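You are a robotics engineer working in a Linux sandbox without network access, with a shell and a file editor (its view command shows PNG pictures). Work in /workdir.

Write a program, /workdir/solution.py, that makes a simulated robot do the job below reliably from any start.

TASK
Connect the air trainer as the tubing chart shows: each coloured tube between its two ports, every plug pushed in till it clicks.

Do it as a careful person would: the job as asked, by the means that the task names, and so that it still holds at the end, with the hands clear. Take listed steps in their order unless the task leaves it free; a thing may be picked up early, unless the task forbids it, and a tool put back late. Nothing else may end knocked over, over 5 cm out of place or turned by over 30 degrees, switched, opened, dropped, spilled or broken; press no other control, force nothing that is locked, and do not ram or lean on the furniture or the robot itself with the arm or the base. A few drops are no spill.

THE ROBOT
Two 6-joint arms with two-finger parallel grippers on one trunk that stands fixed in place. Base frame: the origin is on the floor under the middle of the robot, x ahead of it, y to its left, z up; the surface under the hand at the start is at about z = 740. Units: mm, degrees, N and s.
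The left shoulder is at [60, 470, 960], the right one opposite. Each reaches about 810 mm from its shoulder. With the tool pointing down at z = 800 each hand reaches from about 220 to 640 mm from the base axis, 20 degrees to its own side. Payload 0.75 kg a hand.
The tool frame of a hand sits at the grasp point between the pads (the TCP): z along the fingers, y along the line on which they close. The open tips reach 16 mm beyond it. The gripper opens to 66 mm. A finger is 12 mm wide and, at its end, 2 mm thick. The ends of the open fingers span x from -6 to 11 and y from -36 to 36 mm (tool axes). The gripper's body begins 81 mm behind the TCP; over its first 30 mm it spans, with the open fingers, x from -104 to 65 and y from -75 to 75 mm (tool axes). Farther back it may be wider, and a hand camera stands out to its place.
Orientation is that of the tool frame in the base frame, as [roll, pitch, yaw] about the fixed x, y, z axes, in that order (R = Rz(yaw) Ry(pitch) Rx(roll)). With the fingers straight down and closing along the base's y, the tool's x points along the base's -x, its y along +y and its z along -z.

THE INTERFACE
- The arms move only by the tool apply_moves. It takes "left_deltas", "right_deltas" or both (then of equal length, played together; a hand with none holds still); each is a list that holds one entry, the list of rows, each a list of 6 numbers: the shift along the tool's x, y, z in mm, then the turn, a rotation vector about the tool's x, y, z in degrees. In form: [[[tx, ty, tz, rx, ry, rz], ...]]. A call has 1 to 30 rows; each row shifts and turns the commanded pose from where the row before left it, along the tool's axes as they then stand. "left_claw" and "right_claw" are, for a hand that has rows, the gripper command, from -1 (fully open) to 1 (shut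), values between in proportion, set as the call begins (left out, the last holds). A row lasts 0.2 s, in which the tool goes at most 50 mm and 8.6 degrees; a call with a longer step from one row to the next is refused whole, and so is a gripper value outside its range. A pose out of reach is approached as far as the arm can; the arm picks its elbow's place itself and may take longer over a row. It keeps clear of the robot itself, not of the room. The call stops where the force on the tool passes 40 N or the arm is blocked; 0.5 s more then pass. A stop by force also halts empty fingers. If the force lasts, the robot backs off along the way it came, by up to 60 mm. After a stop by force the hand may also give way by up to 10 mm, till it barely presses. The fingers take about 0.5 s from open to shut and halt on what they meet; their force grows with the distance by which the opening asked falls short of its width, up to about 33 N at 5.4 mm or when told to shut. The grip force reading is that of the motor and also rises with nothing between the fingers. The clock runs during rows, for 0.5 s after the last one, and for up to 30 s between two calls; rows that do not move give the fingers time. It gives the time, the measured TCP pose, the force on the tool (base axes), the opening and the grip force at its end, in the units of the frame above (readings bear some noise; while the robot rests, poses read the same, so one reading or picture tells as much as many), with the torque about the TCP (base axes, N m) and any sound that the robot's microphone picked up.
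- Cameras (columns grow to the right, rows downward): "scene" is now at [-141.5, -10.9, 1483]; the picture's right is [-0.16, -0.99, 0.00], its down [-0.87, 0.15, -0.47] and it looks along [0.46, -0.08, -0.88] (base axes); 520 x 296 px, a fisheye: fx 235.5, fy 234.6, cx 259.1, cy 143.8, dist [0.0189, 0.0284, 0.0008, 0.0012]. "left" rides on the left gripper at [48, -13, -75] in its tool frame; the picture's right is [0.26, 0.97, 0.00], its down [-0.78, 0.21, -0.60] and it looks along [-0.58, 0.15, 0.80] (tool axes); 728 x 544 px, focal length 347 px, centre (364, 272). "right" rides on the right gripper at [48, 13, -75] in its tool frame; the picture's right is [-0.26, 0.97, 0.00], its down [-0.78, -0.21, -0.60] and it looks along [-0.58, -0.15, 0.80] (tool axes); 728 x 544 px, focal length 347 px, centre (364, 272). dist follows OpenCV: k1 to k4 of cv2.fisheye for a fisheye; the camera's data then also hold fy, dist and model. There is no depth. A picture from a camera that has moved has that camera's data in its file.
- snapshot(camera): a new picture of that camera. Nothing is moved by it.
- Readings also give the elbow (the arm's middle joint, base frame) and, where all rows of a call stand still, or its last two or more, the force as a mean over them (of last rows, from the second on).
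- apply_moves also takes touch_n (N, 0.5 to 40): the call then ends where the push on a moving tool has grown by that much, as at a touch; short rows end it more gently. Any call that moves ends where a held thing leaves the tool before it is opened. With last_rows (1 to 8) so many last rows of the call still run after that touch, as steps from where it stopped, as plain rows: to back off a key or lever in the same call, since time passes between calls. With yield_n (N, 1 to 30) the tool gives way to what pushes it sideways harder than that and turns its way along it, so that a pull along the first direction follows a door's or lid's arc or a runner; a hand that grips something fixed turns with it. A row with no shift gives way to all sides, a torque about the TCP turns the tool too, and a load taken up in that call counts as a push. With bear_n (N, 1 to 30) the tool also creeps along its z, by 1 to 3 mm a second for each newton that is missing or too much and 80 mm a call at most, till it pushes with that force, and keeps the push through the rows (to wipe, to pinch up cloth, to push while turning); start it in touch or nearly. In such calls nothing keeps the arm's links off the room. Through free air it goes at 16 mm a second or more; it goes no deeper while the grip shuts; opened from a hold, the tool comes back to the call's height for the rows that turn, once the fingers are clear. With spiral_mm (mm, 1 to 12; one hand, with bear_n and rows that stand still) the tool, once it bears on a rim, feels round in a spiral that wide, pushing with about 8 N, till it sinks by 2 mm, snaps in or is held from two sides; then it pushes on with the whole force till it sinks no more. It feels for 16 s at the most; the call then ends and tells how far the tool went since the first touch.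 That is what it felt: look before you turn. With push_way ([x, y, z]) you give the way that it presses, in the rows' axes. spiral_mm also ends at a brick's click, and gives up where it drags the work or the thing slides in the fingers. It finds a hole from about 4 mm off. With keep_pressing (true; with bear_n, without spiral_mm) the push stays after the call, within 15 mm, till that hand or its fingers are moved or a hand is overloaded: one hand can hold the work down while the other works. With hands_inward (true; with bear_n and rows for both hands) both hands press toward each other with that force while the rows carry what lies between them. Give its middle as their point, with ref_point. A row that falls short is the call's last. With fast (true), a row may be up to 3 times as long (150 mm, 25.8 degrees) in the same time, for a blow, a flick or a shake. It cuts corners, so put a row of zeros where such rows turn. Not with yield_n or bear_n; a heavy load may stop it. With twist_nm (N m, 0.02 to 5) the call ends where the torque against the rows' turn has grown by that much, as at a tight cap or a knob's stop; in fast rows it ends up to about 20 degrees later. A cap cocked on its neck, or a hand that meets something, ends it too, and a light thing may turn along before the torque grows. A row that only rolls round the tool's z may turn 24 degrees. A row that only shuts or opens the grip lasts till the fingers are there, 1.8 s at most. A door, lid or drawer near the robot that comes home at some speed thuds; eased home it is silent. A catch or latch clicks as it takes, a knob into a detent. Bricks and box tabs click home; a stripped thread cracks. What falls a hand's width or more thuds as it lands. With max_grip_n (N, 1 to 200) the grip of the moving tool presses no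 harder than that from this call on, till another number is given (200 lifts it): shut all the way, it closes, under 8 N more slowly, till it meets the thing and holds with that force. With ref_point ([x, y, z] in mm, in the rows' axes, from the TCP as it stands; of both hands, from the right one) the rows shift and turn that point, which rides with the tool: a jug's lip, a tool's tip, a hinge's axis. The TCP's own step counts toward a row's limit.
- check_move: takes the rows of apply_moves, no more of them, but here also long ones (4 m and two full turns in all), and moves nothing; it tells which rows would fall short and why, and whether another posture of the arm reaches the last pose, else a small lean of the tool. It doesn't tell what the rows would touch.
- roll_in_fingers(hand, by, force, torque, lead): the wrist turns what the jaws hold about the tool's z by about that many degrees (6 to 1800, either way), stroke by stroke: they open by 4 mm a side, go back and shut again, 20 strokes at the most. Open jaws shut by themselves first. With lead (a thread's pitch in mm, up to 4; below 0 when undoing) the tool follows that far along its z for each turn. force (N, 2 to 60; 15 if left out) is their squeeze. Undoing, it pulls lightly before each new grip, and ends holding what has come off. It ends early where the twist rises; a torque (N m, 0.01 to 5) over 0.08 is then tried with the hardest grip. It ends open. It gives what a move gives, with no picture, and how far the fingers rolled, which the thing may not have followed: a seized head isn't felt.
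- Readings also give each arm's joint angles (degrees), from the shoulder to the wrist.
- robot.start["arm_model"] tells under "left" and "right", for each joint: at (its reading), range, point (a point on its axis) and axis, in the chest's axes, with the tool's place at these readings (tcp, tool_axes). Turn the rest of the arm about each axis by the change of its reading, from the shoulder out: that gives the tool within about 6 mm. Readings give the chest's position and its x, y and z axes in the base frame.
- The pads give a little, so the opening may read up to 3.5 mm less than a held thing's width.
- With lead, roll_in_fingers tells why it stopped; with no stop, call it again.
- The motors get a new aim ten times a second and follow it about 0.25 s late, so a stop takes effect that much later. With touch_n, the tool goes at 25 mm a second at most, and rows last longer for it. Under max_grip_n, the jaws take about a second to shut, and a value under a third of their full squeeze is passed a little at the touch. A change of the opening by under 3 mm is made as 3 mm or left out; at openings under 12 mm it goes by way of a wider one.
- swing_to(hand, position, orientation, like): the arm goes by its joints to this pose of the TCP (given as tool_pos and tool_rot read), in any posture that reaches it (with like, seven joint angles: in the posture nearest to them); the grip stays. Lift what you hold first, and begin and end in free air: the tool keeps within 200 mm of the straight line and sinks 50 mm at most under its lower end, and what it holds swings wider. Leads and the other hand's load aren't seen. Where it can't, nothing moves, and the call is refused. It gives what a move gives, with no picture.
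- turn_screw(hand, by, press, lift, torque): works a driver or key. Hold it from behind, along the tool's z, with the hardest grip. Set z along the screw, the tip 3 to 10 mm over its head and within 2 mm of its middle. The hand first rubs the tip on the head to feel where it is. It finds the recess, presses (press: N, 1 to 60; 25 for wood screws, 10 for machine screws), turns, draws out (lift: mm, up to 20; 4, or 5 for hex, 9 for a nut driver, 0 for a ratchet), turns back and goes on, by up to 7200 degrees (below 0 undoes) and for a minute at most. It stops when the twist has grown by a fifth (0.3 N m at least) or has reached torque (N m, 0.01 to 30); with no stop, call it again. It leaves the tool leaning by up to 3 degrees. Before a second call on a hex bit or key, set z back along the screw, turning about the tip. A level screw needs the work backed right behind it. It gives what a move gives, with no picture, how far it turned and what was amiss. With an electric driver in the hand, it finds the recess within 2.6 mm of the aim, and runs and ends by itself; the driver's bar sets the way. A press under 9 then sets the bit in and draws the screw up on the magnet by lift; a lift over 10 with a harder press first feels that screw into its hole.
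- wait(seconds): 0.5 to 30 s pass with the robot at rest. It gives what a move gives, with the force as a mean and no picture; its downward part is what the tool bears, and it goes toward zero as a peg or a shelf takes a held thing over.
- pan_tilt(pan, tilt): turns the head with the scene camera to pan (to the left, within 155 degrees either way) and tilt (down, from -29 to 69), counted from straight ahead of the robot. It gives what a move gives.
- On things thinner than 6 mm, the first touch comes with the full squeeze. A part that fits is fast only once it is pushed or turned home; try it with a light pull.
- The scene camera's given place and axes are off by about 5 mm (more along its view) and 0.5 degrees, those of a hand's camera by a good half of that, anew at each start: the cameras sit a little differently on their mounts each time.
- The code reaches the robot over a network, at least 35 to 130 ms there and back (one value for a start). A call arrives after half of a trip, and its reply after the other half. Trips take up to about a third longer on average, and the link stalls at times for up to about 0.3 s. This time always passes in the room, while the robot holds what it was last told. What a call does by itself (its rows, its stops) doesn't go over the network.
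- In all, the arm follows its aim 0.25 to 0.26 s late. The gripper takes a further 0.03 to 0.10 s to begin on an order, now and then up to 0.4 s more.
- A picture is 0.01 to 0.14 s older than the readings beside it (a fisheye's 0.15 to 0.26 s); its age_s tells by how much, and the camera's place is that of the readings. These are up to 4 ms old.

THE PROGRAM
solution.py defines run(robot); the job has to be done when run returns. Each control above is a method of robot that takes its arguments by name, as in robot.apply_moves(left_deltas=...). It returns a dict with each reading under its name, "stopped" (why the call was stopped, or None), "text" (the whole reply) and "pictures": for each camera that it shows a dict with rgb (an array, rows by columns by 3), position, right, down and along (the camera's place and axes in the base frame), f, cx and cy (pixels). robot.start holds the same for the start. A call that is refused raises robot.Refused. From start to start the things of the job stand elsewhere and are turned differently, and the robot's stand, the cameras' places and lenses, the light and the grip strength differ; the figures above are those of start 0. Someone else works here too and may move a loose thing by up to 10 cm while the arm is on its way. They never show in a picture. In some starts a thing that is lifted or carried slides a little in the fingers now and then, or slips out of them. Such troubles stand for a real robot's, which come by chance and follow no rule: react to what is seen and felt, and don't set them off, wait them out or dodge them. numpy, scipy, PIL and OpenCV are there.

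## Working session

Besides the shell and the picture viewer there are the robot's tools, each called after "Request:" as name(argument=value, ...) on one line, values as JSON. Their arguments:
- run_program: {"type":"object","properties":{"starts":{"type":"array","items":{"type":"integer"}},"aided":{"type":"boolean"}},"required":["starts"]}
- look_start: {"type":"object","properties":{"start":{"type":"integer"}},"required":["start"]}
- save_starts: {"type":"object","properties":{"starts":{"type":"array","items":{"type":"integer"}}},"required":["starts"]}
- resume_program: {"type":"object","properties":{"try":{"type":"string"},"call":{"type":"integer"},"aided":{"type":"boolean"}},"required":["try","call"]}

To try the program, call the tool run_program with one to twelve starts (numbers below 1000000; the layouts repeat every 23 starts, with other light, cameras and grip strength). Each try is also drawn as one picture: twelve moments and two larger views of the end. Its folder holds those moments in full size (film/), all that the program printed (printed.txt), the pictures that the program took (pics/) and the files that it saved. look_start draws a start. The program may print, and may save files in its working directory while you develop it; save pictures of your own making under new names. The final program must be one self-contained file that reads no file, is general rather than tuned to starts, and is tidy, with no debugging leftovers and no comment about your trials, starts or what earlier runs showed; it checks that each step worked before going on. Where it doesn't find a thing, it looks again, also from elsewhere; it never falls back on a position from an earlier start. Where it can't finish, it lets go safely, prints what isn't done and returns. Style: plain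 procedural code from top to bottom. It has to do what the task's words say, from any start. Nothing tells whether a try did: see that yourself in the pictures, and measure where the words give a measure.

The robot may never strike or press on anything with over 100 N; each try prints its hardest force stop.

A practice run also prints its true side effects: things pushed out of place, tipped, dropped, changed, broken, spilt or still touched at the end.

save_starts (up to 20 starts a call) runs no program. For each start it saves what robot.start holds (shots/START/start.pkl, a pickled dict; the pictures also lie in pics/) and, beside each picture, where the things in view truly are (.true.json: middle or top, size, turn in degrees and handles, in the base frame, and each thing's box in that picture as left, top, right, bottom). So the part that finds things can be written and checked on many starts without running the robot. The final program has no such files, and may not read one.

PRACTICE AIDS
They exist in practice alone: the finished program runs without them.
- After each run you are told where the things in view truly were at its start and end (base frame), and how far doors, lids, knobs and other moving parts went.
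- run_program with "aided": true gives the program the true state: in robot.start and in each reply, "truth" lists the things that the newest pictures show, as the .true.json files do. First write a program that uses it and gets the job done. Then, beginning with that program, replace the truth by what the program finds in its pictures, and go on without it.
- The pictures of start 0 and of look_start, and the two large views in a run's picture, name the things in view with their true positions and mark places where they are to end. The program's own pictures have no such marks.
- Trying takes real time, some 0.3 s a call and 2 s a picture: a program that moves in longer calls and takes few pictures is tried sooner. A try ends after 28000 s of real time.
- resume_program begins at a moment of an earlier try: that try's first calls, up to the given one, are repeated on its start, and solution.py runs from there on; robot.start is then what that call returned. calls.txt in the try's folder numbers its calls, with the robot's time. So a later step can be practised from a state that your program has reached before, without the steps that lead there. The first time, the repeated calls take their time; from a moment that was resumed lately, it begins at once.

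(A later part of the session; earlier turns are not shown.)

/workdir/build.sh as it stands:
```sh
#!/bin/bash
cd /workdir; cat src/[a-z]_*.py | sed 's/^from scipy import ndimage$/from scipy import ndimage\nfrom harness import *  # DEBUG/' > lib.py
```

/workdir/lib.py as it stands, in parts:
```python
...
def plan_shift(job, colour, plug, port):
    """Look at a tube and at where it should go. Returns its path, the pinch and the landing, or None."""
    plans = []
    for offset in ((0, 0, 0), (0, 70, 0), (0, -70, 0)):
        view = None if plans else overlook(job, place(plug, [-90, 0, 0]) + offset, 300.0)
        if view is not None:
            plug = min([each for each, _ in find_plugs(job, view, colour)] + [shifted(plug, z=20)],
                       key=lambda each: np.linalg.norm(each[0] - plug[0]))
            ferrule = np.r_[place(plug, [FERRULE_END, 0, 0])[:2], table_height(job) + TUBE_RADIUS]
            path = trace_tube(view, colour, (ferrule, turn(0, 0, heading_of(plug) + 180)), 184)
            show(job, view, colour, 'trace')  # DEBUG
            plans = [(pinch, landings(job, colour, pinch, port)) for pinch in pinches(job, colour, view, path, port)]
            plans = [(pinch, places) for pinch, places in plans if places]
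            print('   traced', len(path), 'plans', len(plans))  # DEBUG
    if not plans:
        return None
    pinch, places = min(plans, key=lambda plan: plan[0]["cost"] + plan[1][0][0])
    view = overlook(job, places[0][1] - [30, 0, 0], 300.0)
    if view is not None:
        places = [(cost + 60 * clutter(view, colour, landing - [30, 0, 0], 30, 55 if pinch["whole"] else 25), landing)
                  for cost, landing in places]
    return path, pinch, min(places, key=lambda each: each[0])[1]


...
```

View /workdir/tmp/m.png

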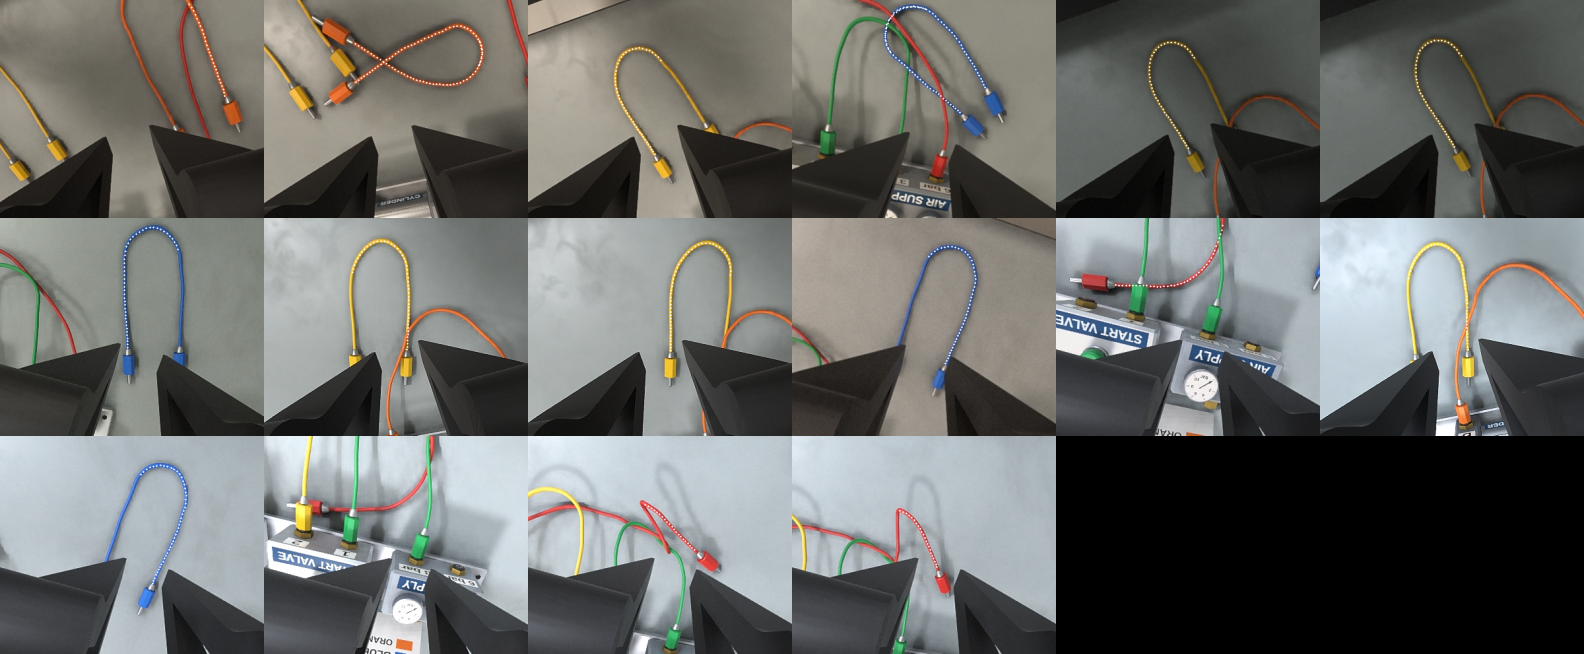

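```bash
cd /workdir && sed -i 's/overlook(job, place(plug, \[-90, 0, 0\]) + offset/overlook(job, place(plug, [-70, 0, 0]) + offset/' src/g_act.py && ./build.sh && cp lib.py tmp/lib_027.py
```

```text
(no output)
```

Request:
run_program(starts=[3,5,7,8,9,10,14,21])

```text
start 3: the program ran to its end; ended at 724 s after 604 calls; force stops 0; side effects: none; picture: runs/027_start3/film.png
truly, at the start (base frame, mm): red link tube middle [374.0, -135.0, 743.0]; red tube plug middle [449.0, -6.0, 747.0], turned -60.0 degrees; green link tube middle [372.0, 172.0, 743.0]; green tube plug middle [466.0, 184.0, 747.0], turned -104.0 degrees; green tube plug middle [450.0, 117.0, 747.0], turned -104.0 degrees; yellow link tube middle [307.0, -350.0, 743.0]; yellow tube plug middle [383.0, -293.0, 747.0], turned -74.0 degrees; yellow tube plug middle [401.0, -358.0, 747.0], turned -74.0 degrees; blue link tube middle [274.0, 235.0, 743.0]; blue tube plug middle [358.0, 289.0, 747.0], turned -77.0 degrees; blue tube plug middle [373.0, 223.0, 747.0], turned -77.0 degrees; orange link tube middle [414.0, -296.0, 743.0]; orange tube plug middle [509.0, -237.0, 747.0], turned -76.0 degrees; orange tube plug middle [526.0, -303.0, 747.0], turned -76.0 degrees; start valve button middle [617.0, 63.0, 830.0], slid to -0.0 (shut 0.0, open 5.0)
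truly, at the end (base frame, mm): red link tube middle [453.0, 67.0, 757.0]; red tube plug middle [559.0, 222.0, 780.0], turned -90.0 degrees; green link tube middle [472.0, 128.0, 768.0]; green tube plug middle [559.0, 168.0, 780.0], turned -90.0 degrees; green tube plug middle [559.0, 88.0, 780.0], turned -90.0 degrees; yellow link tube middle [472.0, -2.0, 782.0]; yellow tube plug middle [559.0, -41.0, 780.0], turned 90.0 degrees; yellow tube plug middle [559.0, 37.0, 780.0], turned 90.0 degrees; blue link tube middle [471.0, -191.0, 763.0]; orange link tube middle [462.0, -267.0, 761.0]; orange tube plug middle [559.0, -179.0, 780.0], turned -90.0 degrees
truly, parts that move: start valve button slides from 0 (shut) to 5 (open) mm: -0 at the start, -0 to -0 on the way, -0 at the end
FILLED 10  {'FAILED pinch': 2, '   shift': 7}

start 5: the program ran to its end; ended at 542 s after 465 calls; force stops 0; side effects: none; picture: runs/027_start5/film.png
truly, at the start (base frame, mm): red link tube middle [282.0, 11.0, 743.0]; red tube plug middle [414.0, 83.0, 747.0], turned -92.0 degrees; red tube plug middle [409.0, -74.0, 747.0], turned -92.0 degrees; green link tube middle [304.0, 224.0, 743.0]; green tube plug middle [399.0, 219.0, 747.0], turned -114.0 degrees; green tube plug middle [371.0, 156.0, 747.0], turned -114.0 degrees; yellow link tube middle [350.0, -259.0, 743.0]; yellow tube plug middle [435.0, -216.0, 747.0], turned -84.0 degrees; yellow tube plug middle [442.0, -284.0, 747.0], turned -84.0 degrees; blue link tube middle [381.0, 400.0, 743.0]; blue tube plug middle [471.0, 357.0, 747.0], turned -96.0 degrees; orange link tube middle [370.0, -79.0, 744.0]; orange tube plug middle [470.0, -32.0, 747.0], turned -84.0 degrees; orange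 tube plug middle [482.0, -98.0, 747.0], turned -83.0 degrees; start valve button middle [567.0, 213.0, 830.0], slid to -0.0 (shut 0.0, open 5.0)
truly, at the end (base frame, mm): red link tube middle [403.0, 217.0, 757.0]; red tube plug middle [509.0, 63.0, 780.0], turned -90.0 degrees; green link tube middle [422.0, 278.0, 768.0]; green tube plug middle [509.0, 318.0, 780.0], turned -90.0 degrees; green tube plug middle [509.0, 238.0, 780.0], turned -90.0 degrees; yellow link tube middle [423.0, 148.0, 767.0]; yellow tube plug middle [509.0, 187.0, 780.0], turned -90.0 degrees; yellow tube plug middle [509.0, 109.0, 780.0], turned -91.0 degrees; blue link tube middle [419.0, -40.0, 767.0]; blue tube plug middle [509.0, 17.0, 780.0], turned -90.0 degrees; blue tube plug middle [509.0, -97.0, 780.0], turned -90.0 degrees; orange link tube middle [412.0, -115.0, 761.0]; orange tube plug middle [509.0, -29.0, 780.0], turned -90.0 degrees; orange tube plug middle [509.0, -203.0, 780.0], turned -90.0 degrees; start valve button middle [567.0, 213.0, 830.0], slid to -0.0 (shut 0.0, open 5.0)
truly, parts that move: start valve button slides from 0 (shut) to 5 (open) mm: -0 at the start, -0 to -0 on the way, -0 at the end
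FILLED 10  {'   shift': 2}

start 7: the program ran to its end; ended at 856 s after 752 calls; force stops 1, the hardest at 52 N; side effects: none; picture: runs/027_start7/film.png
truly, at the start (base frame, mm): red link tube middle [312.0, 153.0, 743.0]; red tube plug middle [461.0, 143.0, 747.0], turned -124.0 degrees; red tube plug middle [377.0, 19.0, 747.0], turned -124.0 degrees; green link tube middle [367.0, 269.0, 743.0]; green tube plug middle [459.0, 255.0, 747.0], turned -122.0 degrees; green tube plug middle [424.0, 197.0, 747.0], turned -122.0 degrees; yellow link tube middle [297.0, -110.0, 745.0]; yellow tube plug middle [395.0, -129.0, 747.0], turned -118.0 degrees; yellow tube plug middle [352.0, -182.0, 747.0], turned -119.0 degrees; blue link tube middle [247.0, 368.0, 743.0]; blue tube plug middle [346.0, 383.0, 747.0], turned -102.0 degrees; blue tube plug middle [332.0, 316.0, 747.0], turned -102.0 degrees; orange link tube middle [355.0, -97.0, 743.0]; orange tube plug middle [463.0, -130.0, 747.0], turned -124.0 degrees; orange tube plug middle [424.0, -183.0, 747.0], turned -122.0 degrees; start valve button middle [567.0, 163.0, 830.0], slid to -0.0 (shut 0.0, open 5.0)
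truly, at the end (base frame, mm): red link tube middle [403.0, 168.0, 757.0]; red tube plug middle [509.0, 322.0, 780.0], turned -90.0 degrees; red tube plug middle [509.0, 13.0, 780.0], turned -90.0 degrees; green link tube middle [426.0, 228.0, 764.0]; green tube plug middle [509.0, 268.0, 780.0], turned -90.0 degrees; green tube plug middle [509.0, 188.0, 780.0], turned -90.0 degrees; yellow link tube middle [429.0, 107.0, 770.0]; yellow tube plug middle [509.0, 137.0, 780.0], turned 90.0 degrees; yellow tube plug middle [509.0, 59.0, 780.0], turned -92.0 degrees; blue link tube middle [446.0, -85.0, 761.0]; blue tube plug middle [509.0, -147.0, 780.0], turned -90.0 degrees; blue tube plug middle [509.0, -33.0, 780.0], turned -90.0 degrees; orange link tube middle [416.0, -172.0, 768.0]; orange tube plug middle [509.0, -79.0, 780.0], turned -90.0 degrees; orange tube plug middle [509.0, -253.0, 780.0], turned -90.0 degrees; start valve button middle [567.0, 163.0, 830.0], slid to -0.0 (shut 0.0, open 5.0)
truly, parts that move: start valve button slides from 0 (shut) to 5 (open) mm: -0 at the start, -0 to -0 on the way, -0 at the end
FILLED 10  {'FAILED stuck': 4, 'FAILED missed': 3, '   shift': 4, 'SNAG': 1, 'NOT SEATED': 1, 'pop': 1, 'back 0': 1}

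start 8: the program ran to its end; ended at 633 s after 541 calls; force stops 0; side effects: none; picture: runs/027_start8/film.png
truly, at the start (base frame, mm): red link tube middle [325.0, 167.0, 743.0]; red tube plug middle [449.0, 251.0, 747.0], turned -86.0 degrees; red tube plug middle [459.0, 101.0, 747.0], turned -86.0 degrees; green link tube middle [276.0, 241.0, 744.0]; green tube plug middle [326.0, 322.0, 747.0], turned -53.0 degrees; green tube plug middle [367.0, 268.0, 747.0], turned -53.0 degrees; yellow link tube middle [386.0, -185.0, 743.0]; yellow tube plug middle [472.0, -145.0, 747.0], turned -86.0 degrees; yellow tube plug middle [476.0, -213.0, 747.0], turned -86.0 degrees; blue link tube middle [410.0, 586.0, 743.0]; blue tube plug middle [505.0, 554.0, 747.0], turned -129.0 degrees; blue tube plug middle [463.0, 501.0, 747.0], turned -129.0 degrees; orange link tube middle [305.0, 5.0, 743.0]; orange tube plug middle [415.0, 27.0, 747.0], turned -96.0 degrees; orange tube plug middle [408.0, -40.0, 747.0], turned -96.0 degrees
truly, at the end (base frame, mm): red link tube middle [403.0, 269.0, 757.0]; red tube plug middle [509.0, 113.0, 780.0], turned -90.0 degrees; green link tube middle [422.0, 329.0, 767.0]; green tube plug middle [509.0, 368.0, 780.0], turned -90.0 degrees; green tube plug middle [509.0, 288.0, 780.0], turned -90.0 degrees; yellow link tube middle [421.0, 199.0, 773.0]; yellow tube plug middle [509.0, 237.0, 780.0], turned -90.0 degrees; yellow tube plug middle [509.0, 159.0, 780.0], turned -90.0 degrees; blue link tube middle [419.0, 10.0, 766.0]; blue tube plug middle [509.0, 67.0, 780.0], turned -91.0 degrees; blue tube plug middle [509.0, -47.0, 780.0], turned -90.0 degrees; orange link tube middle [430.0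, -80.0, 778.0]; orange tube plug middle [509.0, 21.0, 780.0], turned -89.0 degrees; start valve button middle [567.0, 263.0, 830.0], slid to -0.0 (shut 0.0, open 5.0)
truly, parts that move: start valve button slides from 0 (shut) to 5 (open) mm: -0 at the start, -0 to -0 on the way, -0 at the end
FILLED 10  {'FAILED stuck': 2, 'FAILED missed': 1, '   shift': 2, 'LOST': 1, 'back 0': 1}

start 9: the program ran to its end; ended at 600 s after 490 calls; force stops 0; side effects: none; picture: runs/027_start9/film.png
truly, at the start (base frame, mm): red link tube middle [325.0, 43.0, 743.0]; red tube plug middle [422.0, 157.0, 747.0], turned -70.0 degrees; red tube plug middle [473.0, 16.0, 747.0], turned -70.0 degrees; green link tube middle [297.0, 282.0, 743.0]; green tube plug middle [391.0, 292.0, 747.0], turned -105.0 degrees; green tube plug middle [374.0, 226.0, 747.0], turned -105.0 degrees; yellow link tube middle [358.0, -189.0, 743.0]; yellow tube plug middle [446.0, -155.0, 748.0], turned -90.0 degrees; yellow tube plug middle [447.0, -223.0, 747.0], turned -90.0 degrees; blue link tube middle [425.0, 401.0, 743.0]; blue tube plug middle [506.0, 460.0, 747.0], turned -74.0 degrees; blue tube plug middle [525.0, 395.0, 747.0], turned -74.0 degrees; orange link tube middle [413.0, -135.0, 743.0]; orange tube plug middle [487.0, -107.0, 747.0], turned -57.0 degrees; orange tube plug middle [524.0, -164.0, 747.0], turned -57.0 degrees; start valve button middle [617.0, 213.0, 830.0], slid to -0.0 (shut 0.0, open 5.0)
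truly, at the end (base frame, mm): red link tube middle [453.0, 217.0, 757.0]; red tube plug middle [559.0, 372.0, 780.0], turned -90.0 degrees; red tube plug middle [559.0, 63.0, 780.0], turned -90.0 degrees; green link tube middle [472.0, 278.0, 767.0]; green tube plug middle [559.0, 318.0, 780.0], turned -90.0 degrees; green tube plug middle [559.0, 238.0, 780.0], turned -90.0 degrees; yellow link tube middle [472.0, 149.0, 769.0]; yellow tube plug middle [559.0, 187.0, 780.0], turned -90.0 degrees; yellow tube plug middle [559.0, 109.0, 780.0], turned -90.0 degrees; blue link tube middle [473.0, -44.0, 774.0]; blue tube plug middle [559.0, 17.0, 780.0], turned -93.0 degrees; blue tube plug middle [559.0, -97.0, 780.0], turned 90.0 degrees; orange link tube middle [477.0, -94.0, 761.0]; orange tube plug middle [559.0, -29.0, 780.0], turned -90.0 degrees; orange tube plug middle [559.0, -203.0, 780.0], turned -90.0 degrees
truly, parts that move: start valve button slides from 0 (shut) to 5 (open) mm: -0 at the start, -0 to -0 on the way, -0 at the end
FILLED 10  {'FAILED stuck': 1, '   shift': 2}

start 10: the program ran to its end; ended at 766 s after 607 calls; force stops 0; side effects: none; picture: runs/027_start10/film.png
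truly, at the start (base frame, mm): red link tube middle [319.0, -60.0, 743.0]; red tube plug middle [423.0, 48.0, 747.0], turned -74.0 degrees; red tube plug middle [464.0, -96.0, 747.0], turned -74.0 degrees; green link tube middle [274.0, 126.0, 743.0]; green tube plug middle [369.0, 123.0, 747.0], turned -113.0 degrees; green tube plug middle [342.0, 60.0, 747.0], turned -113.0 degrees; yellow link tube middle [351.0, -302.0, 743.0]; yellow tube plug middle [435.0, -258.0, 747.0], turned -83.0 degrees; yellow tube plug middle [443.0, -326.0, 747.0], turned -83.0 degrees; blue link tube middle [344.0, 357.0, 743.0]; orange link tube middle [280.0, -113.0, 744.0]; orange tube plug middle [390.0, -91.0, 747.0], turned -95.0 degrees; orange tube plug middle [382.0, -158.0, 747.0], turned -97.0 degrees; start valve button middle [567.0, 113.0, 830.0], slid to -0.0 (shut 0.0, open 5.0); tubing chart middle [730.0, -7.0, 873.0], turned -92.0 degrees
truly, at the end (base frame, mm): red link tube middle [403.0, 117.0, 757.0]; red tube plug middle [509.0, 272.0, 780.0], turned -90.0 degrees; green link tube middle [422.0, 178.0, 767.0]; green tube plug middle [509.0, 218.0, 780.0], turned -90.0 degrees; green tube plug middle [509.0, 138.0, 780.0], turned -90.0 degrees; yellow link tube middle [482.0, 48.0, 788.0]; yellow tube plug middle [507.0, 87.0, 780.0], turned -90.0 degrees; yellow tube plug middle [517.0, 129.0, 757.0], turned 19.0 degrees; blue link tube middle [428.0, -127.0, 782.0]; blue tube plug middle [509.0, -197.0, 780.0], turned -90.0 degrees; orange link tube middle [412.0, -216.0, 761.0]; orange tube plug middle [510.0, -303.0, 780.0], turned -90.0 degrees
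truly, parts that move: start valve button slides from 0 (shut) to 5 (open) mm: -0 at the start, -0 to -0 on the way, -0 at the end
FILLED 9  {'FAILED stuck': 1, '   shift': 2, 'NOT FOUND': 1}

start 14: the program ran to its end; ended at 557 s after 455 calls; force stops 0; side effects: none; picture: runs/027_start14/film.png
truly, at the start (base frame, mm): red link tube middle [300.0, 28.0, 743.0]; red tube plug middle [449.0, 41.0, 747.0], turned -115.0 degrees; red tube plug middle [385.0, -95.0, 747.0], turned -115.0 degrees; green link tube middle [359.0, 209.0, 743.0]; green tube plug middle [446.0, 247.0, 747.0], turned -87.0 degrees; green tube plug middle [449.0, 179.0, 747.0], turned -87.0 degrees; yellow link tube middle [370.0, -351.0, 743.0]; yellow tube plug middle [461.0, -325.0, 747.0], turned -95.0 degrees; blue link tube middle [335.0, 320.0, 743.0]; blue tube plug middle [430.0, 351.0, 747.0], turned -92.0 degrees; blue tube plug middle [428.0, 283.0, 747.0], turned -92.0 degrees; orange link tube middle [347.0, -150.0, 743.0]; orange tube plug middle [451.0, -109.0, 747.0], turned -86.0 degrees; orange tube plug middle [455.0, -177.0, 747.0], turned -86.0 degrees; start valve button middle [567.0, 113.0, 830.0], slid to -0.0 (shut 0.0, open 5.0)
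truly, at the end (base frame, mm): red link tube middle [403.0, 117.0, 757.0]; red tube plug middle [509.0, 272.0, 780.0], turned -90.0 degrees; green link tube middle [422.0, 178.0, 767.0]; green tube plug middle [509.0, 218.0, 780.0], turned -90.0 degrees; green tube plug middle [509.0, 138.0, 780.0], turned -90.0 degrees; yellow link tube middle [422.0, 45.0, 769.0]; yellow tube plug middle [509.0, 87.0, 780.0], turned -90.0 degrees; yellow tube plug middle [509.0, 9.0, 780.0], turned -90.0 degrees; blue link tube middle [419.0, -140.0, 767.0]; blue tube plug middle [509.0, -197.0, 780.0], turned -90.0 degrees; orange link tube middle [441.0, -226.0, 770.0]; orange tube plug middle [509.0, -303.0, 780.0], turned -90.0 degrees; start valve button middle [567.0, 113.0, 830.0], slid to -0.0 (shut 0.0, open 5.0)
truly, parts that move: start valve button slides from 0 (shut) to 5 (open) mm: -0 at the start, -0 to -0 on the way, -0 at the end
FILLED 10  {'   shift': 2}

start 21: the program ran to its end; ended at 594 s after 510 calls; force stops 1, the hardest at 40 N; side effects: none; picture: runs/027_start21/film.png
truly, at the start (base frame, mm): red link tube middle [308.0, 202.0, 743.0]; red tube plug middle [395.0, 114.0, 747.0], turned -119.0 degrees; green link tube middle [274.0, 285.0, 743.0]; green tube plug middle [337.0, 356.0, 747.0], turned -62.0 degrees; green tube plug middle [368.0, 296.0, 747.0], turned -62.0 degrees; yellow link tube middle [391.0, -218.0, 743.0]; blue link tube middle [321.0, 507.0, 743.0]; blue tube plug middle [419.0, 490.0, 747.0], turned -120.0 degrees; blue tube plug middle [385.0, 431.0, 747.0], turned -120.0 degrees; orange link tube middle [351.0, 63.0, 743.0]; orange tube plug middle [459.0, 34.0, 747.0], turned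 -122.0 degrees; orange tube plug middle [422.0, -23.0, 747.0], turned -122.0 degrees; start valve button middle [567.0, 263.0, 830.0], slid to -0.0 (shut 0.0, open 5.0)
truly, at the end (base frame, mm): red link tube middle [406.0, 254.0, 758.0]; red tube plug middle [509.0, 113.0, 780.0], turned -90.0 degrees; green link tube middle [422.0, 329.0, 767.0]; green tube plug middle [509.0, 368.0, 780.0], turned -90.0 degrees; green tube plug middle [509.0, 288.0, 780.0], turned -90.0 degrees; yellow link tube middle [422.0, 200.0, 769.0]; yellow tube plug middle [509.0, 237.0, 780.0], turned -90.0 degrees; yellow tube plug middle [509.0, 159.0, 780.0], turned -90.0 degrees; blue link tube middle [426.0, 0.0, 774.0]; blue tube plug middle [509.0, -47.0, 780.0], turned -91.0 degrees; blue tube plug middle [509.0, 67.0, 780.0], turned -90.0 degrees; orange link tube middle [413.0, -60.0, 760.0]; orange tube plug middle [509.0, 21.0, 780.0], turned -89.0 degrees
truly, parts that move: start valve button slides from 0 (shut) to 5 (open) mm: -0 at the start, -0 to -0 on the way, -0 at the end
FILLED 10  {'   shift': 2}
```

```bash
cd /workdir; ls; ls runs | tail -30; cat tmp/brief.sh; wc -l src/*.py
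```

```text
__pycache__
ba1.py
ba2.py
ba3.py
base0.py
build.sh
dev.py
dev_solution.py
fing.py
fr1.py
harness.py
kin1.py
lib.py
mont.py
pics
runs
shots
solution.py
src
start0
summ.sh
tmp
011_start0
012_start0
013_start0
014_start0
015_start0
016_start0
017_start0
018_start0
019_start0
020_start0
021_start0
022_start1
022_start2
022_start3
022_start4
023_start1
024_start0
025_start1
026_start1
026_start17
026_start2
026_start4
027_start10
027_start14
027_start21
027_start3
027_start5
027_start7
027_start8
027_start9
#!/bin/bash
grep -v "checkpoint\|   near\|   push\|   line\|   carry\|   seek\|snap\|   back\|^   check\|   grip\|None {'stops so far\|^   pick\|^   shut 1[34]" $1/debug.txt | sed 's/array//g; s/np.float64//g; s/  */ /g; s/\.,/,/g; s/\.\]/]/g; s/[()]//g' | cut -c1-130
   58 src/a_head.py
  178 src/b_geom.py
  106 src/c_move.py
  431 src/d_see.py
   96 src/e_survey.py
  189 src/f_plan.py
  302 src/g_act.py
  158 src/h_job.py
 1518 total
```

```bash
cd /workdir; cat src/a_head.py src/b_geom.py src/c_move.py
```

```text
"""Connect the air trainer as its tubing chart shows.

Each arm's errors are measured from the rings of the ports, the plugs are found by their colour and
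outline, and each plug is carried to its port, lined up by sight and pushed in till it clicks.
Units are mm, degrees and N. A pose is a pair (position, rotation matrix) in the base frame.
"""
import itertools

import cv2
import numpy as np
from scipy import ndimage

HANDS = ("left", "right")
JOINTS = [0, 1, 3, 4, 5, 6]
HAND_LENGTH = 200.0
UPPER_ARM_BEND = 11.24
TRUNK_FRONT = 176.0

# The trainer: its ports in a row from left to right, and how far left of its button each lies.
PORTS = ("AIR SUPPLY 6 bar", "AIR SUPPLY 3 bar", "START VALVE 1", "START VALVE 2", "MAIN VALVE 14",
         "MAIN VALVE 1", "MAIN VALVE 4", "MAIN VALVE 2", "CYLINDER A", "CYLINDER B")
PORT_Y = np.array([159.0, 104.9, 24.8, -26.2, -104.2, -150.2, -196.1, -242.1, -310.0, -415.7])
PORT_HEIGHT = 40.0
RING_RADIUS = 3.75
TABLE_Z = 740.0
CHART = {"red": (0, 5), "green": (1, 2), "yellow": (3, 4), "blue": (6, 8), "orange": (7, 9)}
ORDER = ("green", "orange", "red", "yellow", "blue")

# A plug: its x runs from the middle of the eight-sided body towards the nipple.
PLUG_RADIUS = 7.5
BODY_END = 13.0
NIPPLE_END = 27.5
FERRULE_END = -21.5
SEATED = 14.7
TUBE_RADIUS = 3.0
TUBE_LENGTH = {"red": 430.0, "green": 270.0, "yellow": 270.0, "blue": 270.0, "orange": 270.0}
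LONGEST_LIFTED = 300.0
TILTS = (13, 21, 28)
HUES = {"red": (-14, 2, 11), "orange": (12, 22, 35), "yellow": (36, 46, 62),
        "green": (115, 138, 160), "blue": (205, 218, 235)}

# What may be wrong: the trainer's place and turn, then for each arm the zeros of its joints and the
# shifts and turns of its base and its camera. SLACK is what is left over in a single picture.
TRAINER_DOUBT = [150.0, 250.0, 2.0, 2.0]
ARM_DOUBT = [1.5, 1.2, 1.8, 3.5, 2.5, 2.0, 3.0, 3.0, 3.0, 0.4, 0.4, 0.4, 0.6, 0.6, 0.8, 0.25, 0.25, 0.25]
DOUBT = np.array(TRAINER_DOUBT + 2 * ARM_DOUBT)
SLACK = np.array([0.35, 0.35, 0.45, 0.08, 0.08, 0.08])
ERRORS_OF = {"left": slice(4, 22), "right": slice(22, 40)}

# How far each joint's aim must lead it before it slides.
FRICTION = np.array([0.31, 0.75, 0.48, 0.13, 0.14, 0.26])

# The joints' stiffness in N mm for a degree, and the most by which an aim may lead the first joint.
STIFFNESS = np.array([1260.0, 3500.0, 3500.0, 800.0, 1050.0, 190.0])
LONGEST_LEAD = 6.0

DEGREE = np.pi / 180
UP = np.array([0.0, 0.0, 1.0])


# ---------------------------------------------------------------- geometry

def turn(*vector):
    """The rotation matrix of a rotation vector in degrees."""
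    return cv2.Rodrigues(np.array(vector, float) * DEGREE)[0]


def turn_vector(rotation):
    return cv2.Rodrigues(rotation)[0][:, 0] / DEGREE


def compose(first, second):
    return first[0] + first[1] @ second[0], first[1] @ second[1]


def invert(pose):
    return -pose[1].T @ pose[0], pose[1].T


def nudge(pose, step):
    """The pose after a shift and a turn about its own origin, both in outer axes."""
    return pose[0] + step[:3], turn(*step[3:]) @ pose[1]


def difference(pose, other):
    """The step that nudges the other pose onto this one."""
    return np.r_[pose[0] - other[0], turn_vector(pose[1] @ other[1].T)]


def shifted(pose, x=0.0, y=0.0, z=0.0):
    return pose[0] + np.array([x, y, z]), pose[1]


def place(pose, points):
    return np.asarray(points, float) @ pose[1].T + pose[0]


def square_up(matrix):
    left, _, right = np.linalg.svd(matrix)
    return left @ right


def tool_turn(heading, tilt, roll=0.0):
    """Fingers down, tilted so that they point towards the heading, then rolled about the heading."""
    return turn(0, 0, heading) @ turn(roll, 0, 0) @ turn(0, -tilt, 0) @ np.diag([-1.0, 1.0, -1.0])


def heading_of(pose):
    return np.arctan2(pose[1][1, 0], pose[1][0, 0]) / DEGREE


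def wrap(angle):
    return (angle + 180) % 360 - 180


# ---------------------------------------------------------------- the arms' geometry

def chain(arm, angles):
    """The tool's pose at these joint angles, with the axis of each joint and a point on it."""
    rotation, shift = np.eye(3), arm["chest"]
    axes, points = np.empty((6, 3)), np.empty((6, 3))
    for k in range(6):
        axis, point = arm["axes"][k], arm["points"][k]
        axes[k], points[k] = rotation @ axis, rotation @ point + shift
        rotation = rotation @ cv2.Rodrigues(axis * ((angles[k] - arm["zero"][k]) * DEGREE))[0]
        shift = points[k] - rotation @ point
    return compose((shift, rotation), arm["tool"]), axes, points


def twists(axes, points, position):
    """How a frame at this position shifts and turns for one degree about each of the axes."""
    return np.vstack([np.cross(axes, position - points).T * DEGREE, axes.T])


def solve_joints(arm, pose, angles):
    """The joint angles near the given ones that read as this pose."""
    weight = np.array([1.0, 1.0, 1.0, 3.0, 3.0, 3.0])
    for _ in range(25):
        tool, axes, points = chain(arm, angles)
        miss = difference(pose, tool) * weight
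        if np.abs(miss).max() < 0.02:
            break
        slope = twists(axes, points, tool[0]) * weight[:, None]
        step = np.linalg.solve(slope.T @ slope + 1e-3 * np.eye(6), slope.T @ miss)
        angles = angles + step * min(1.0, 20 / np.abs(step).max())
    return angles


def base_error(arm, errors):
    """The transform from where the arm's base is said to be to where it is."""
    rotation = turn(*errors[9:12])
    return arm["shoulder"] + errors[6:9] - rotation @ arm["shoulder"], rotation


def true_tool(job, hand, angles):
    arm, errors = job[hand], job["errors"][ERRORS_OF[hand]]
    return compose(base_error(arm, errors), chain(arm, angles + errors[:6])[0])


def posture(job, hand, pose):
    """The joint angles for a true pose, with the elbow up and the wrist bent down. None if out of reach."""
    arm = job[hand]
    pose = compose(invert(base_error(arm, job["errors"][ERRORS_OF[hand]])), pose)
    upper, fore = np.linalg.norm(arm["points"][[2, 4]] - arm["points"][[1, 2]], axis=1)
    x, y, z = pose[0] - HAND_LENGTH * pose[1][:, 2] - arm["shoulder"]
    far = np.sqrt(x * x + y * y + z * z)
    if not 150 < far < upper + fore - 3:
        return None
    swing, slope = np.arctan2(y, x) / DEGREE, np.arccos(z / far) / DEGREE
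    shoulder = slope - np.arccos((upper ** 2 + far ** 2 - fore ** 2) / (2 * upper * far)) / DEGREE - UPPER_ARM_BEND
    forearm = slope + np.arccos((fore ** 2 + far ** 2 - upper ** 2) / (2 * fore * far)) / DEGREE
    wrist = (turn(0, 0, swing) @ turn(0, forearm, 0)).T @ pose[1]
    roll, bend, spin = np.array([np.arctan2(wrist[1, 2], wrist[0, 2]), np.arccos(min(wrist[2, 2], 1.0)),
                                 np.arctan2(wrist[2, 1], -wrist[2, 0])]) / DEGREE
    way = np.sign(arm["axes"][0][2])
    return np.array([way * swing, shoulder, forearm - shoulder, way * roll, bend, way * spin])


def strain(job, hand, pose):
    """How awkward a true pose is for an arm: 0 when easy, infinite near its limits or a straight wrist."""
    angles = posture(job, hand, pose)
    if angles is None:
        return np.inf
    _, shoulder, elbow, roll, bend, spin = angles - job["errors"][ERRORS_OF[hand]][:6]
    excess = np.array([(shoulder - 54) / 13, (55 - elbow) / 25, (elbow - 135) / 20, (abs(roll) - 60) / 60,
                       (28 - bend) / 18, (bend - 105) / 15, (abs(spin) - 140) / 28])
    return np.inf if excess.max() > 1 else 6 * np.sum(np.maximum(excess, 0) ** 2)


def joints_for(job, hand, pose):
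    """The joint readings at which the tool truly has this pose."""
    arm, errors = job[hand], job["errors"][ERRORS_OF[hand]]
    angles = posture(job, hand, pose)
    if angles is None:
        raise RuntimeError(f"the {hand} arm can't reach {np.round(pose[0])}")
    return solve_joints(arm, compose(invert(base_error(arm, errors)), pose), angles) - errors[:6]


def true_camera(job, errors, view):
    """A view's camera pose under these errors, and how it changes with each of them."""
    arm, own = job[view["hand"]], errors[ERRORS_OF[view["hand"]]]
    tool, axes, points = chain(arm, view["angles"] + own[:6])
    tool = compose(base_error(arm, own), tool)
    camera = compose(tool, nudge(arm["mount"], own[12:]))
    shift = np.eye(6, 3)
    slope = np.zeros((6, len(errors)))
    slope[:, ERRORS_OF[view["hand"]]] = np.hstack([
        twists(axes, points, camera[0]), shift, twists(np.eye(3), points[1], camera[0]),
        shift @ tool[1], np.roll(shift, 3, axis=0) @ tool[1]])
    return camera, slope


def read_tool(reply, hand):
    roll, pitch, yaw = reply[hand + "_tool_rot"]
    return np.array(reply[hand + "_tool_pos"], float), turn(0, 0, yaw) @ turn(0, pitch, 0) @ turn(roll, 0, 0)


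def read_camera(picture):
    axes = np.array([picture["right"], picture["down"], picture["along"]], float).T
    return np.array(picture["position"], float), square_up(axes)


def describe_arm(start, hand):
    model = start["arm_model"][hand]
    axes = np.array(model["axis"], float)[JOINTS]
    tool = read_tool(start, hand)
    mount = compose(invert(tool), read_camera(start["pictures"][hand]))
    zero = np.array(model["at"], float)[JOINTS]
    arm = {"chest": np.array(start["chest position"], float), "zero": zero,
           "axes": axes / np.linalg.norm(axes, axis=1, keepdims=True), "points": np.array(model["point"], float)[JOINTS],
           "tool": (np.array(model["tcp"], float), square_up(np.array(model["tool_axes"], float).T)),
           "read_mount": mount, "mount": mount, "drift": np.zeros(6), "opening": start[hand + "_grip_width"],
           "parked": False, "load": None}
    arm["shoulder"] = arm["chest"] + arm["points"][1]
    arm["aim"] = arm["angles"] = solve_joints(arm, tool, zero)
    return arm


# ---------------------------------------------------------------- moving

def take_readings(job, reply):
    job["clicks"] += any(sound in str(reply.get("heard")) for sound in ("snap", "click"))
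    for hand in HANDS:
        arm = job[hand]
        rough = np.array(reply[hand + "_joint angles"], float)[JOINTS]
        arm["angles"] = solve_joints(arm, read_tool(reply, hand), rough)
        arm["opening"] = reply[hand + "_grip_width"]
        arm["force"] = np.array(reply[hand + "_force"], float)


def tool_pose(job, hand):
    return true_tool(job, hand, job[hand]["angles"])


def rows_between(arm, start, end, stride):
    """The rows that take the joints' aims evenly from start to end, each about a stride long at most."""
    count = int(np.abs(end - start).max() / 9) + 1
    while True:
        poses = [chain(arm, angles)[0] for angles in np.linspace(start, end, count + 1)]
        steps = [compose(invert(pose), following) for pose, following in zip(poses, poses[1:])]
        rows = np.array([np.r_[shift, turn_vector(rotation)] for shift, rotation in steps])
        excess = (np.linalg.norm(rows.reshape(-1, 2, 3), axis=2) / [stride, 8.0]).max()
        if excess <= 1:
            return rows.tolist()
        count = int(count * excess) + 1


def send_aims(job, hand, aims, stride=40.0, opening=None):
    """Command the joints through these aims. Tells whether they got through."""
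    arm = job[hand]
    rows = []
    for aim in aims:
        rows += rows_between(arm, arm["aim"], aim, stride)
        arm["aim"] = aim
    claw = {} if opening is None else {hand + "_claw": float(np.clip(1 - opening / 33, -1, 1))}
    for first in range(0, len(rows), 30):
        reply = job["robot"].apply_moves(**{hand + "_deltas": [rows[first:first + 30]]}, **claw)
        take_readings(job, reply)
        if reply["stopped"]:
            arm["aim"], arm["drift"] = arm["angles"], np.zeros(6)
            return False
        if "out of reach" in reply["text"]:
            arm["aim"] = arm["angles"] + arm["drift"]
            return False
    return True


def move(job, hand, *poses, stride=40.0, opening=None, free=True):
    """Take the tool through these true poses, with each joint's aim leading it by its friction.

    What a move through free air misses by is learnt for the next ones. Tells if it got through."""
    arm = job[hand]
    angles = arm["angles"]
    lead, aims = arm["aim"] - angles - arm["drift"], []
    for pose in poses:
        last, angles = angles, joints_for(job, hand, pose)
        sliding = np.clip(np.abs(angles - last) / 0.12, 0, 1)
        lead = sliding * np.sign(angles - last) * FRICTION + (1 - sliding) * np.clip(lead, -0.8 * FRICTION, 0.8 * FRICTION)
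        aims.append(angles + lead + arm["drift"])
    if not send_aims(job, hand, aims, stride, opening):
        return False
    if free:
        arm["drift"] = np.clip(arm["drift"] + 0.35 * sliding * np.clip(angles - arm["angles"], -1, 1), -1.8, 1.8)
    return True


def set_fingers(job, hand, opening):
    send_aims(job, hand, [job[hand]["aim"]], opening=opening)


def side_of(hand):
    return 1 if hand == "left" else -1


def rise(job, hand, height):
    """Go straight up to this height over the table, leaning towards the shoulder if the arm is too short."""
    position, rotation = tool_pose(job, hand)
    for lean in (0.0, 0.02, 0.05, 0.1):
        pose = np.r_[(position + lean * (job[hand]["shoulder"] - position))[:2], table_height(job) + height], rotation
        if pose[0][2] > position[2] + 10 and posture(job, hand, pose) is not None:
            move(job, hand, pose, stride=25.0)
            return


def park(job, hand):
    """Take a hand up and out of the other one's way."""
    if not job[hand]["parked"]:
        rise(job, hand, 130.0)
        move(job, hand, (np.array([400.0, 450.0 * side_of(hand), 1000.0]), tool_turn(0, -5)))
        job[hand]["parked"] = True


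def travel(job, hand, *poses, opening=None):
    """Take an empty hand to these poses over everything that is on the table."""
    park(job, HANDS[hand == "left"])
    job[hand]["parked"] = False
    for height in (110.0, 170.0):
        if np.linalg.norm(difference(poses[0], tool_pose(job, hand))[[0, 1, 5]]) > 25:
            rise(job, hand, height)
        if move(job, hand, *poses, opening=opening):
            return
    raise RuntimeError(f"the {hand} hand was stopped on its way")
```

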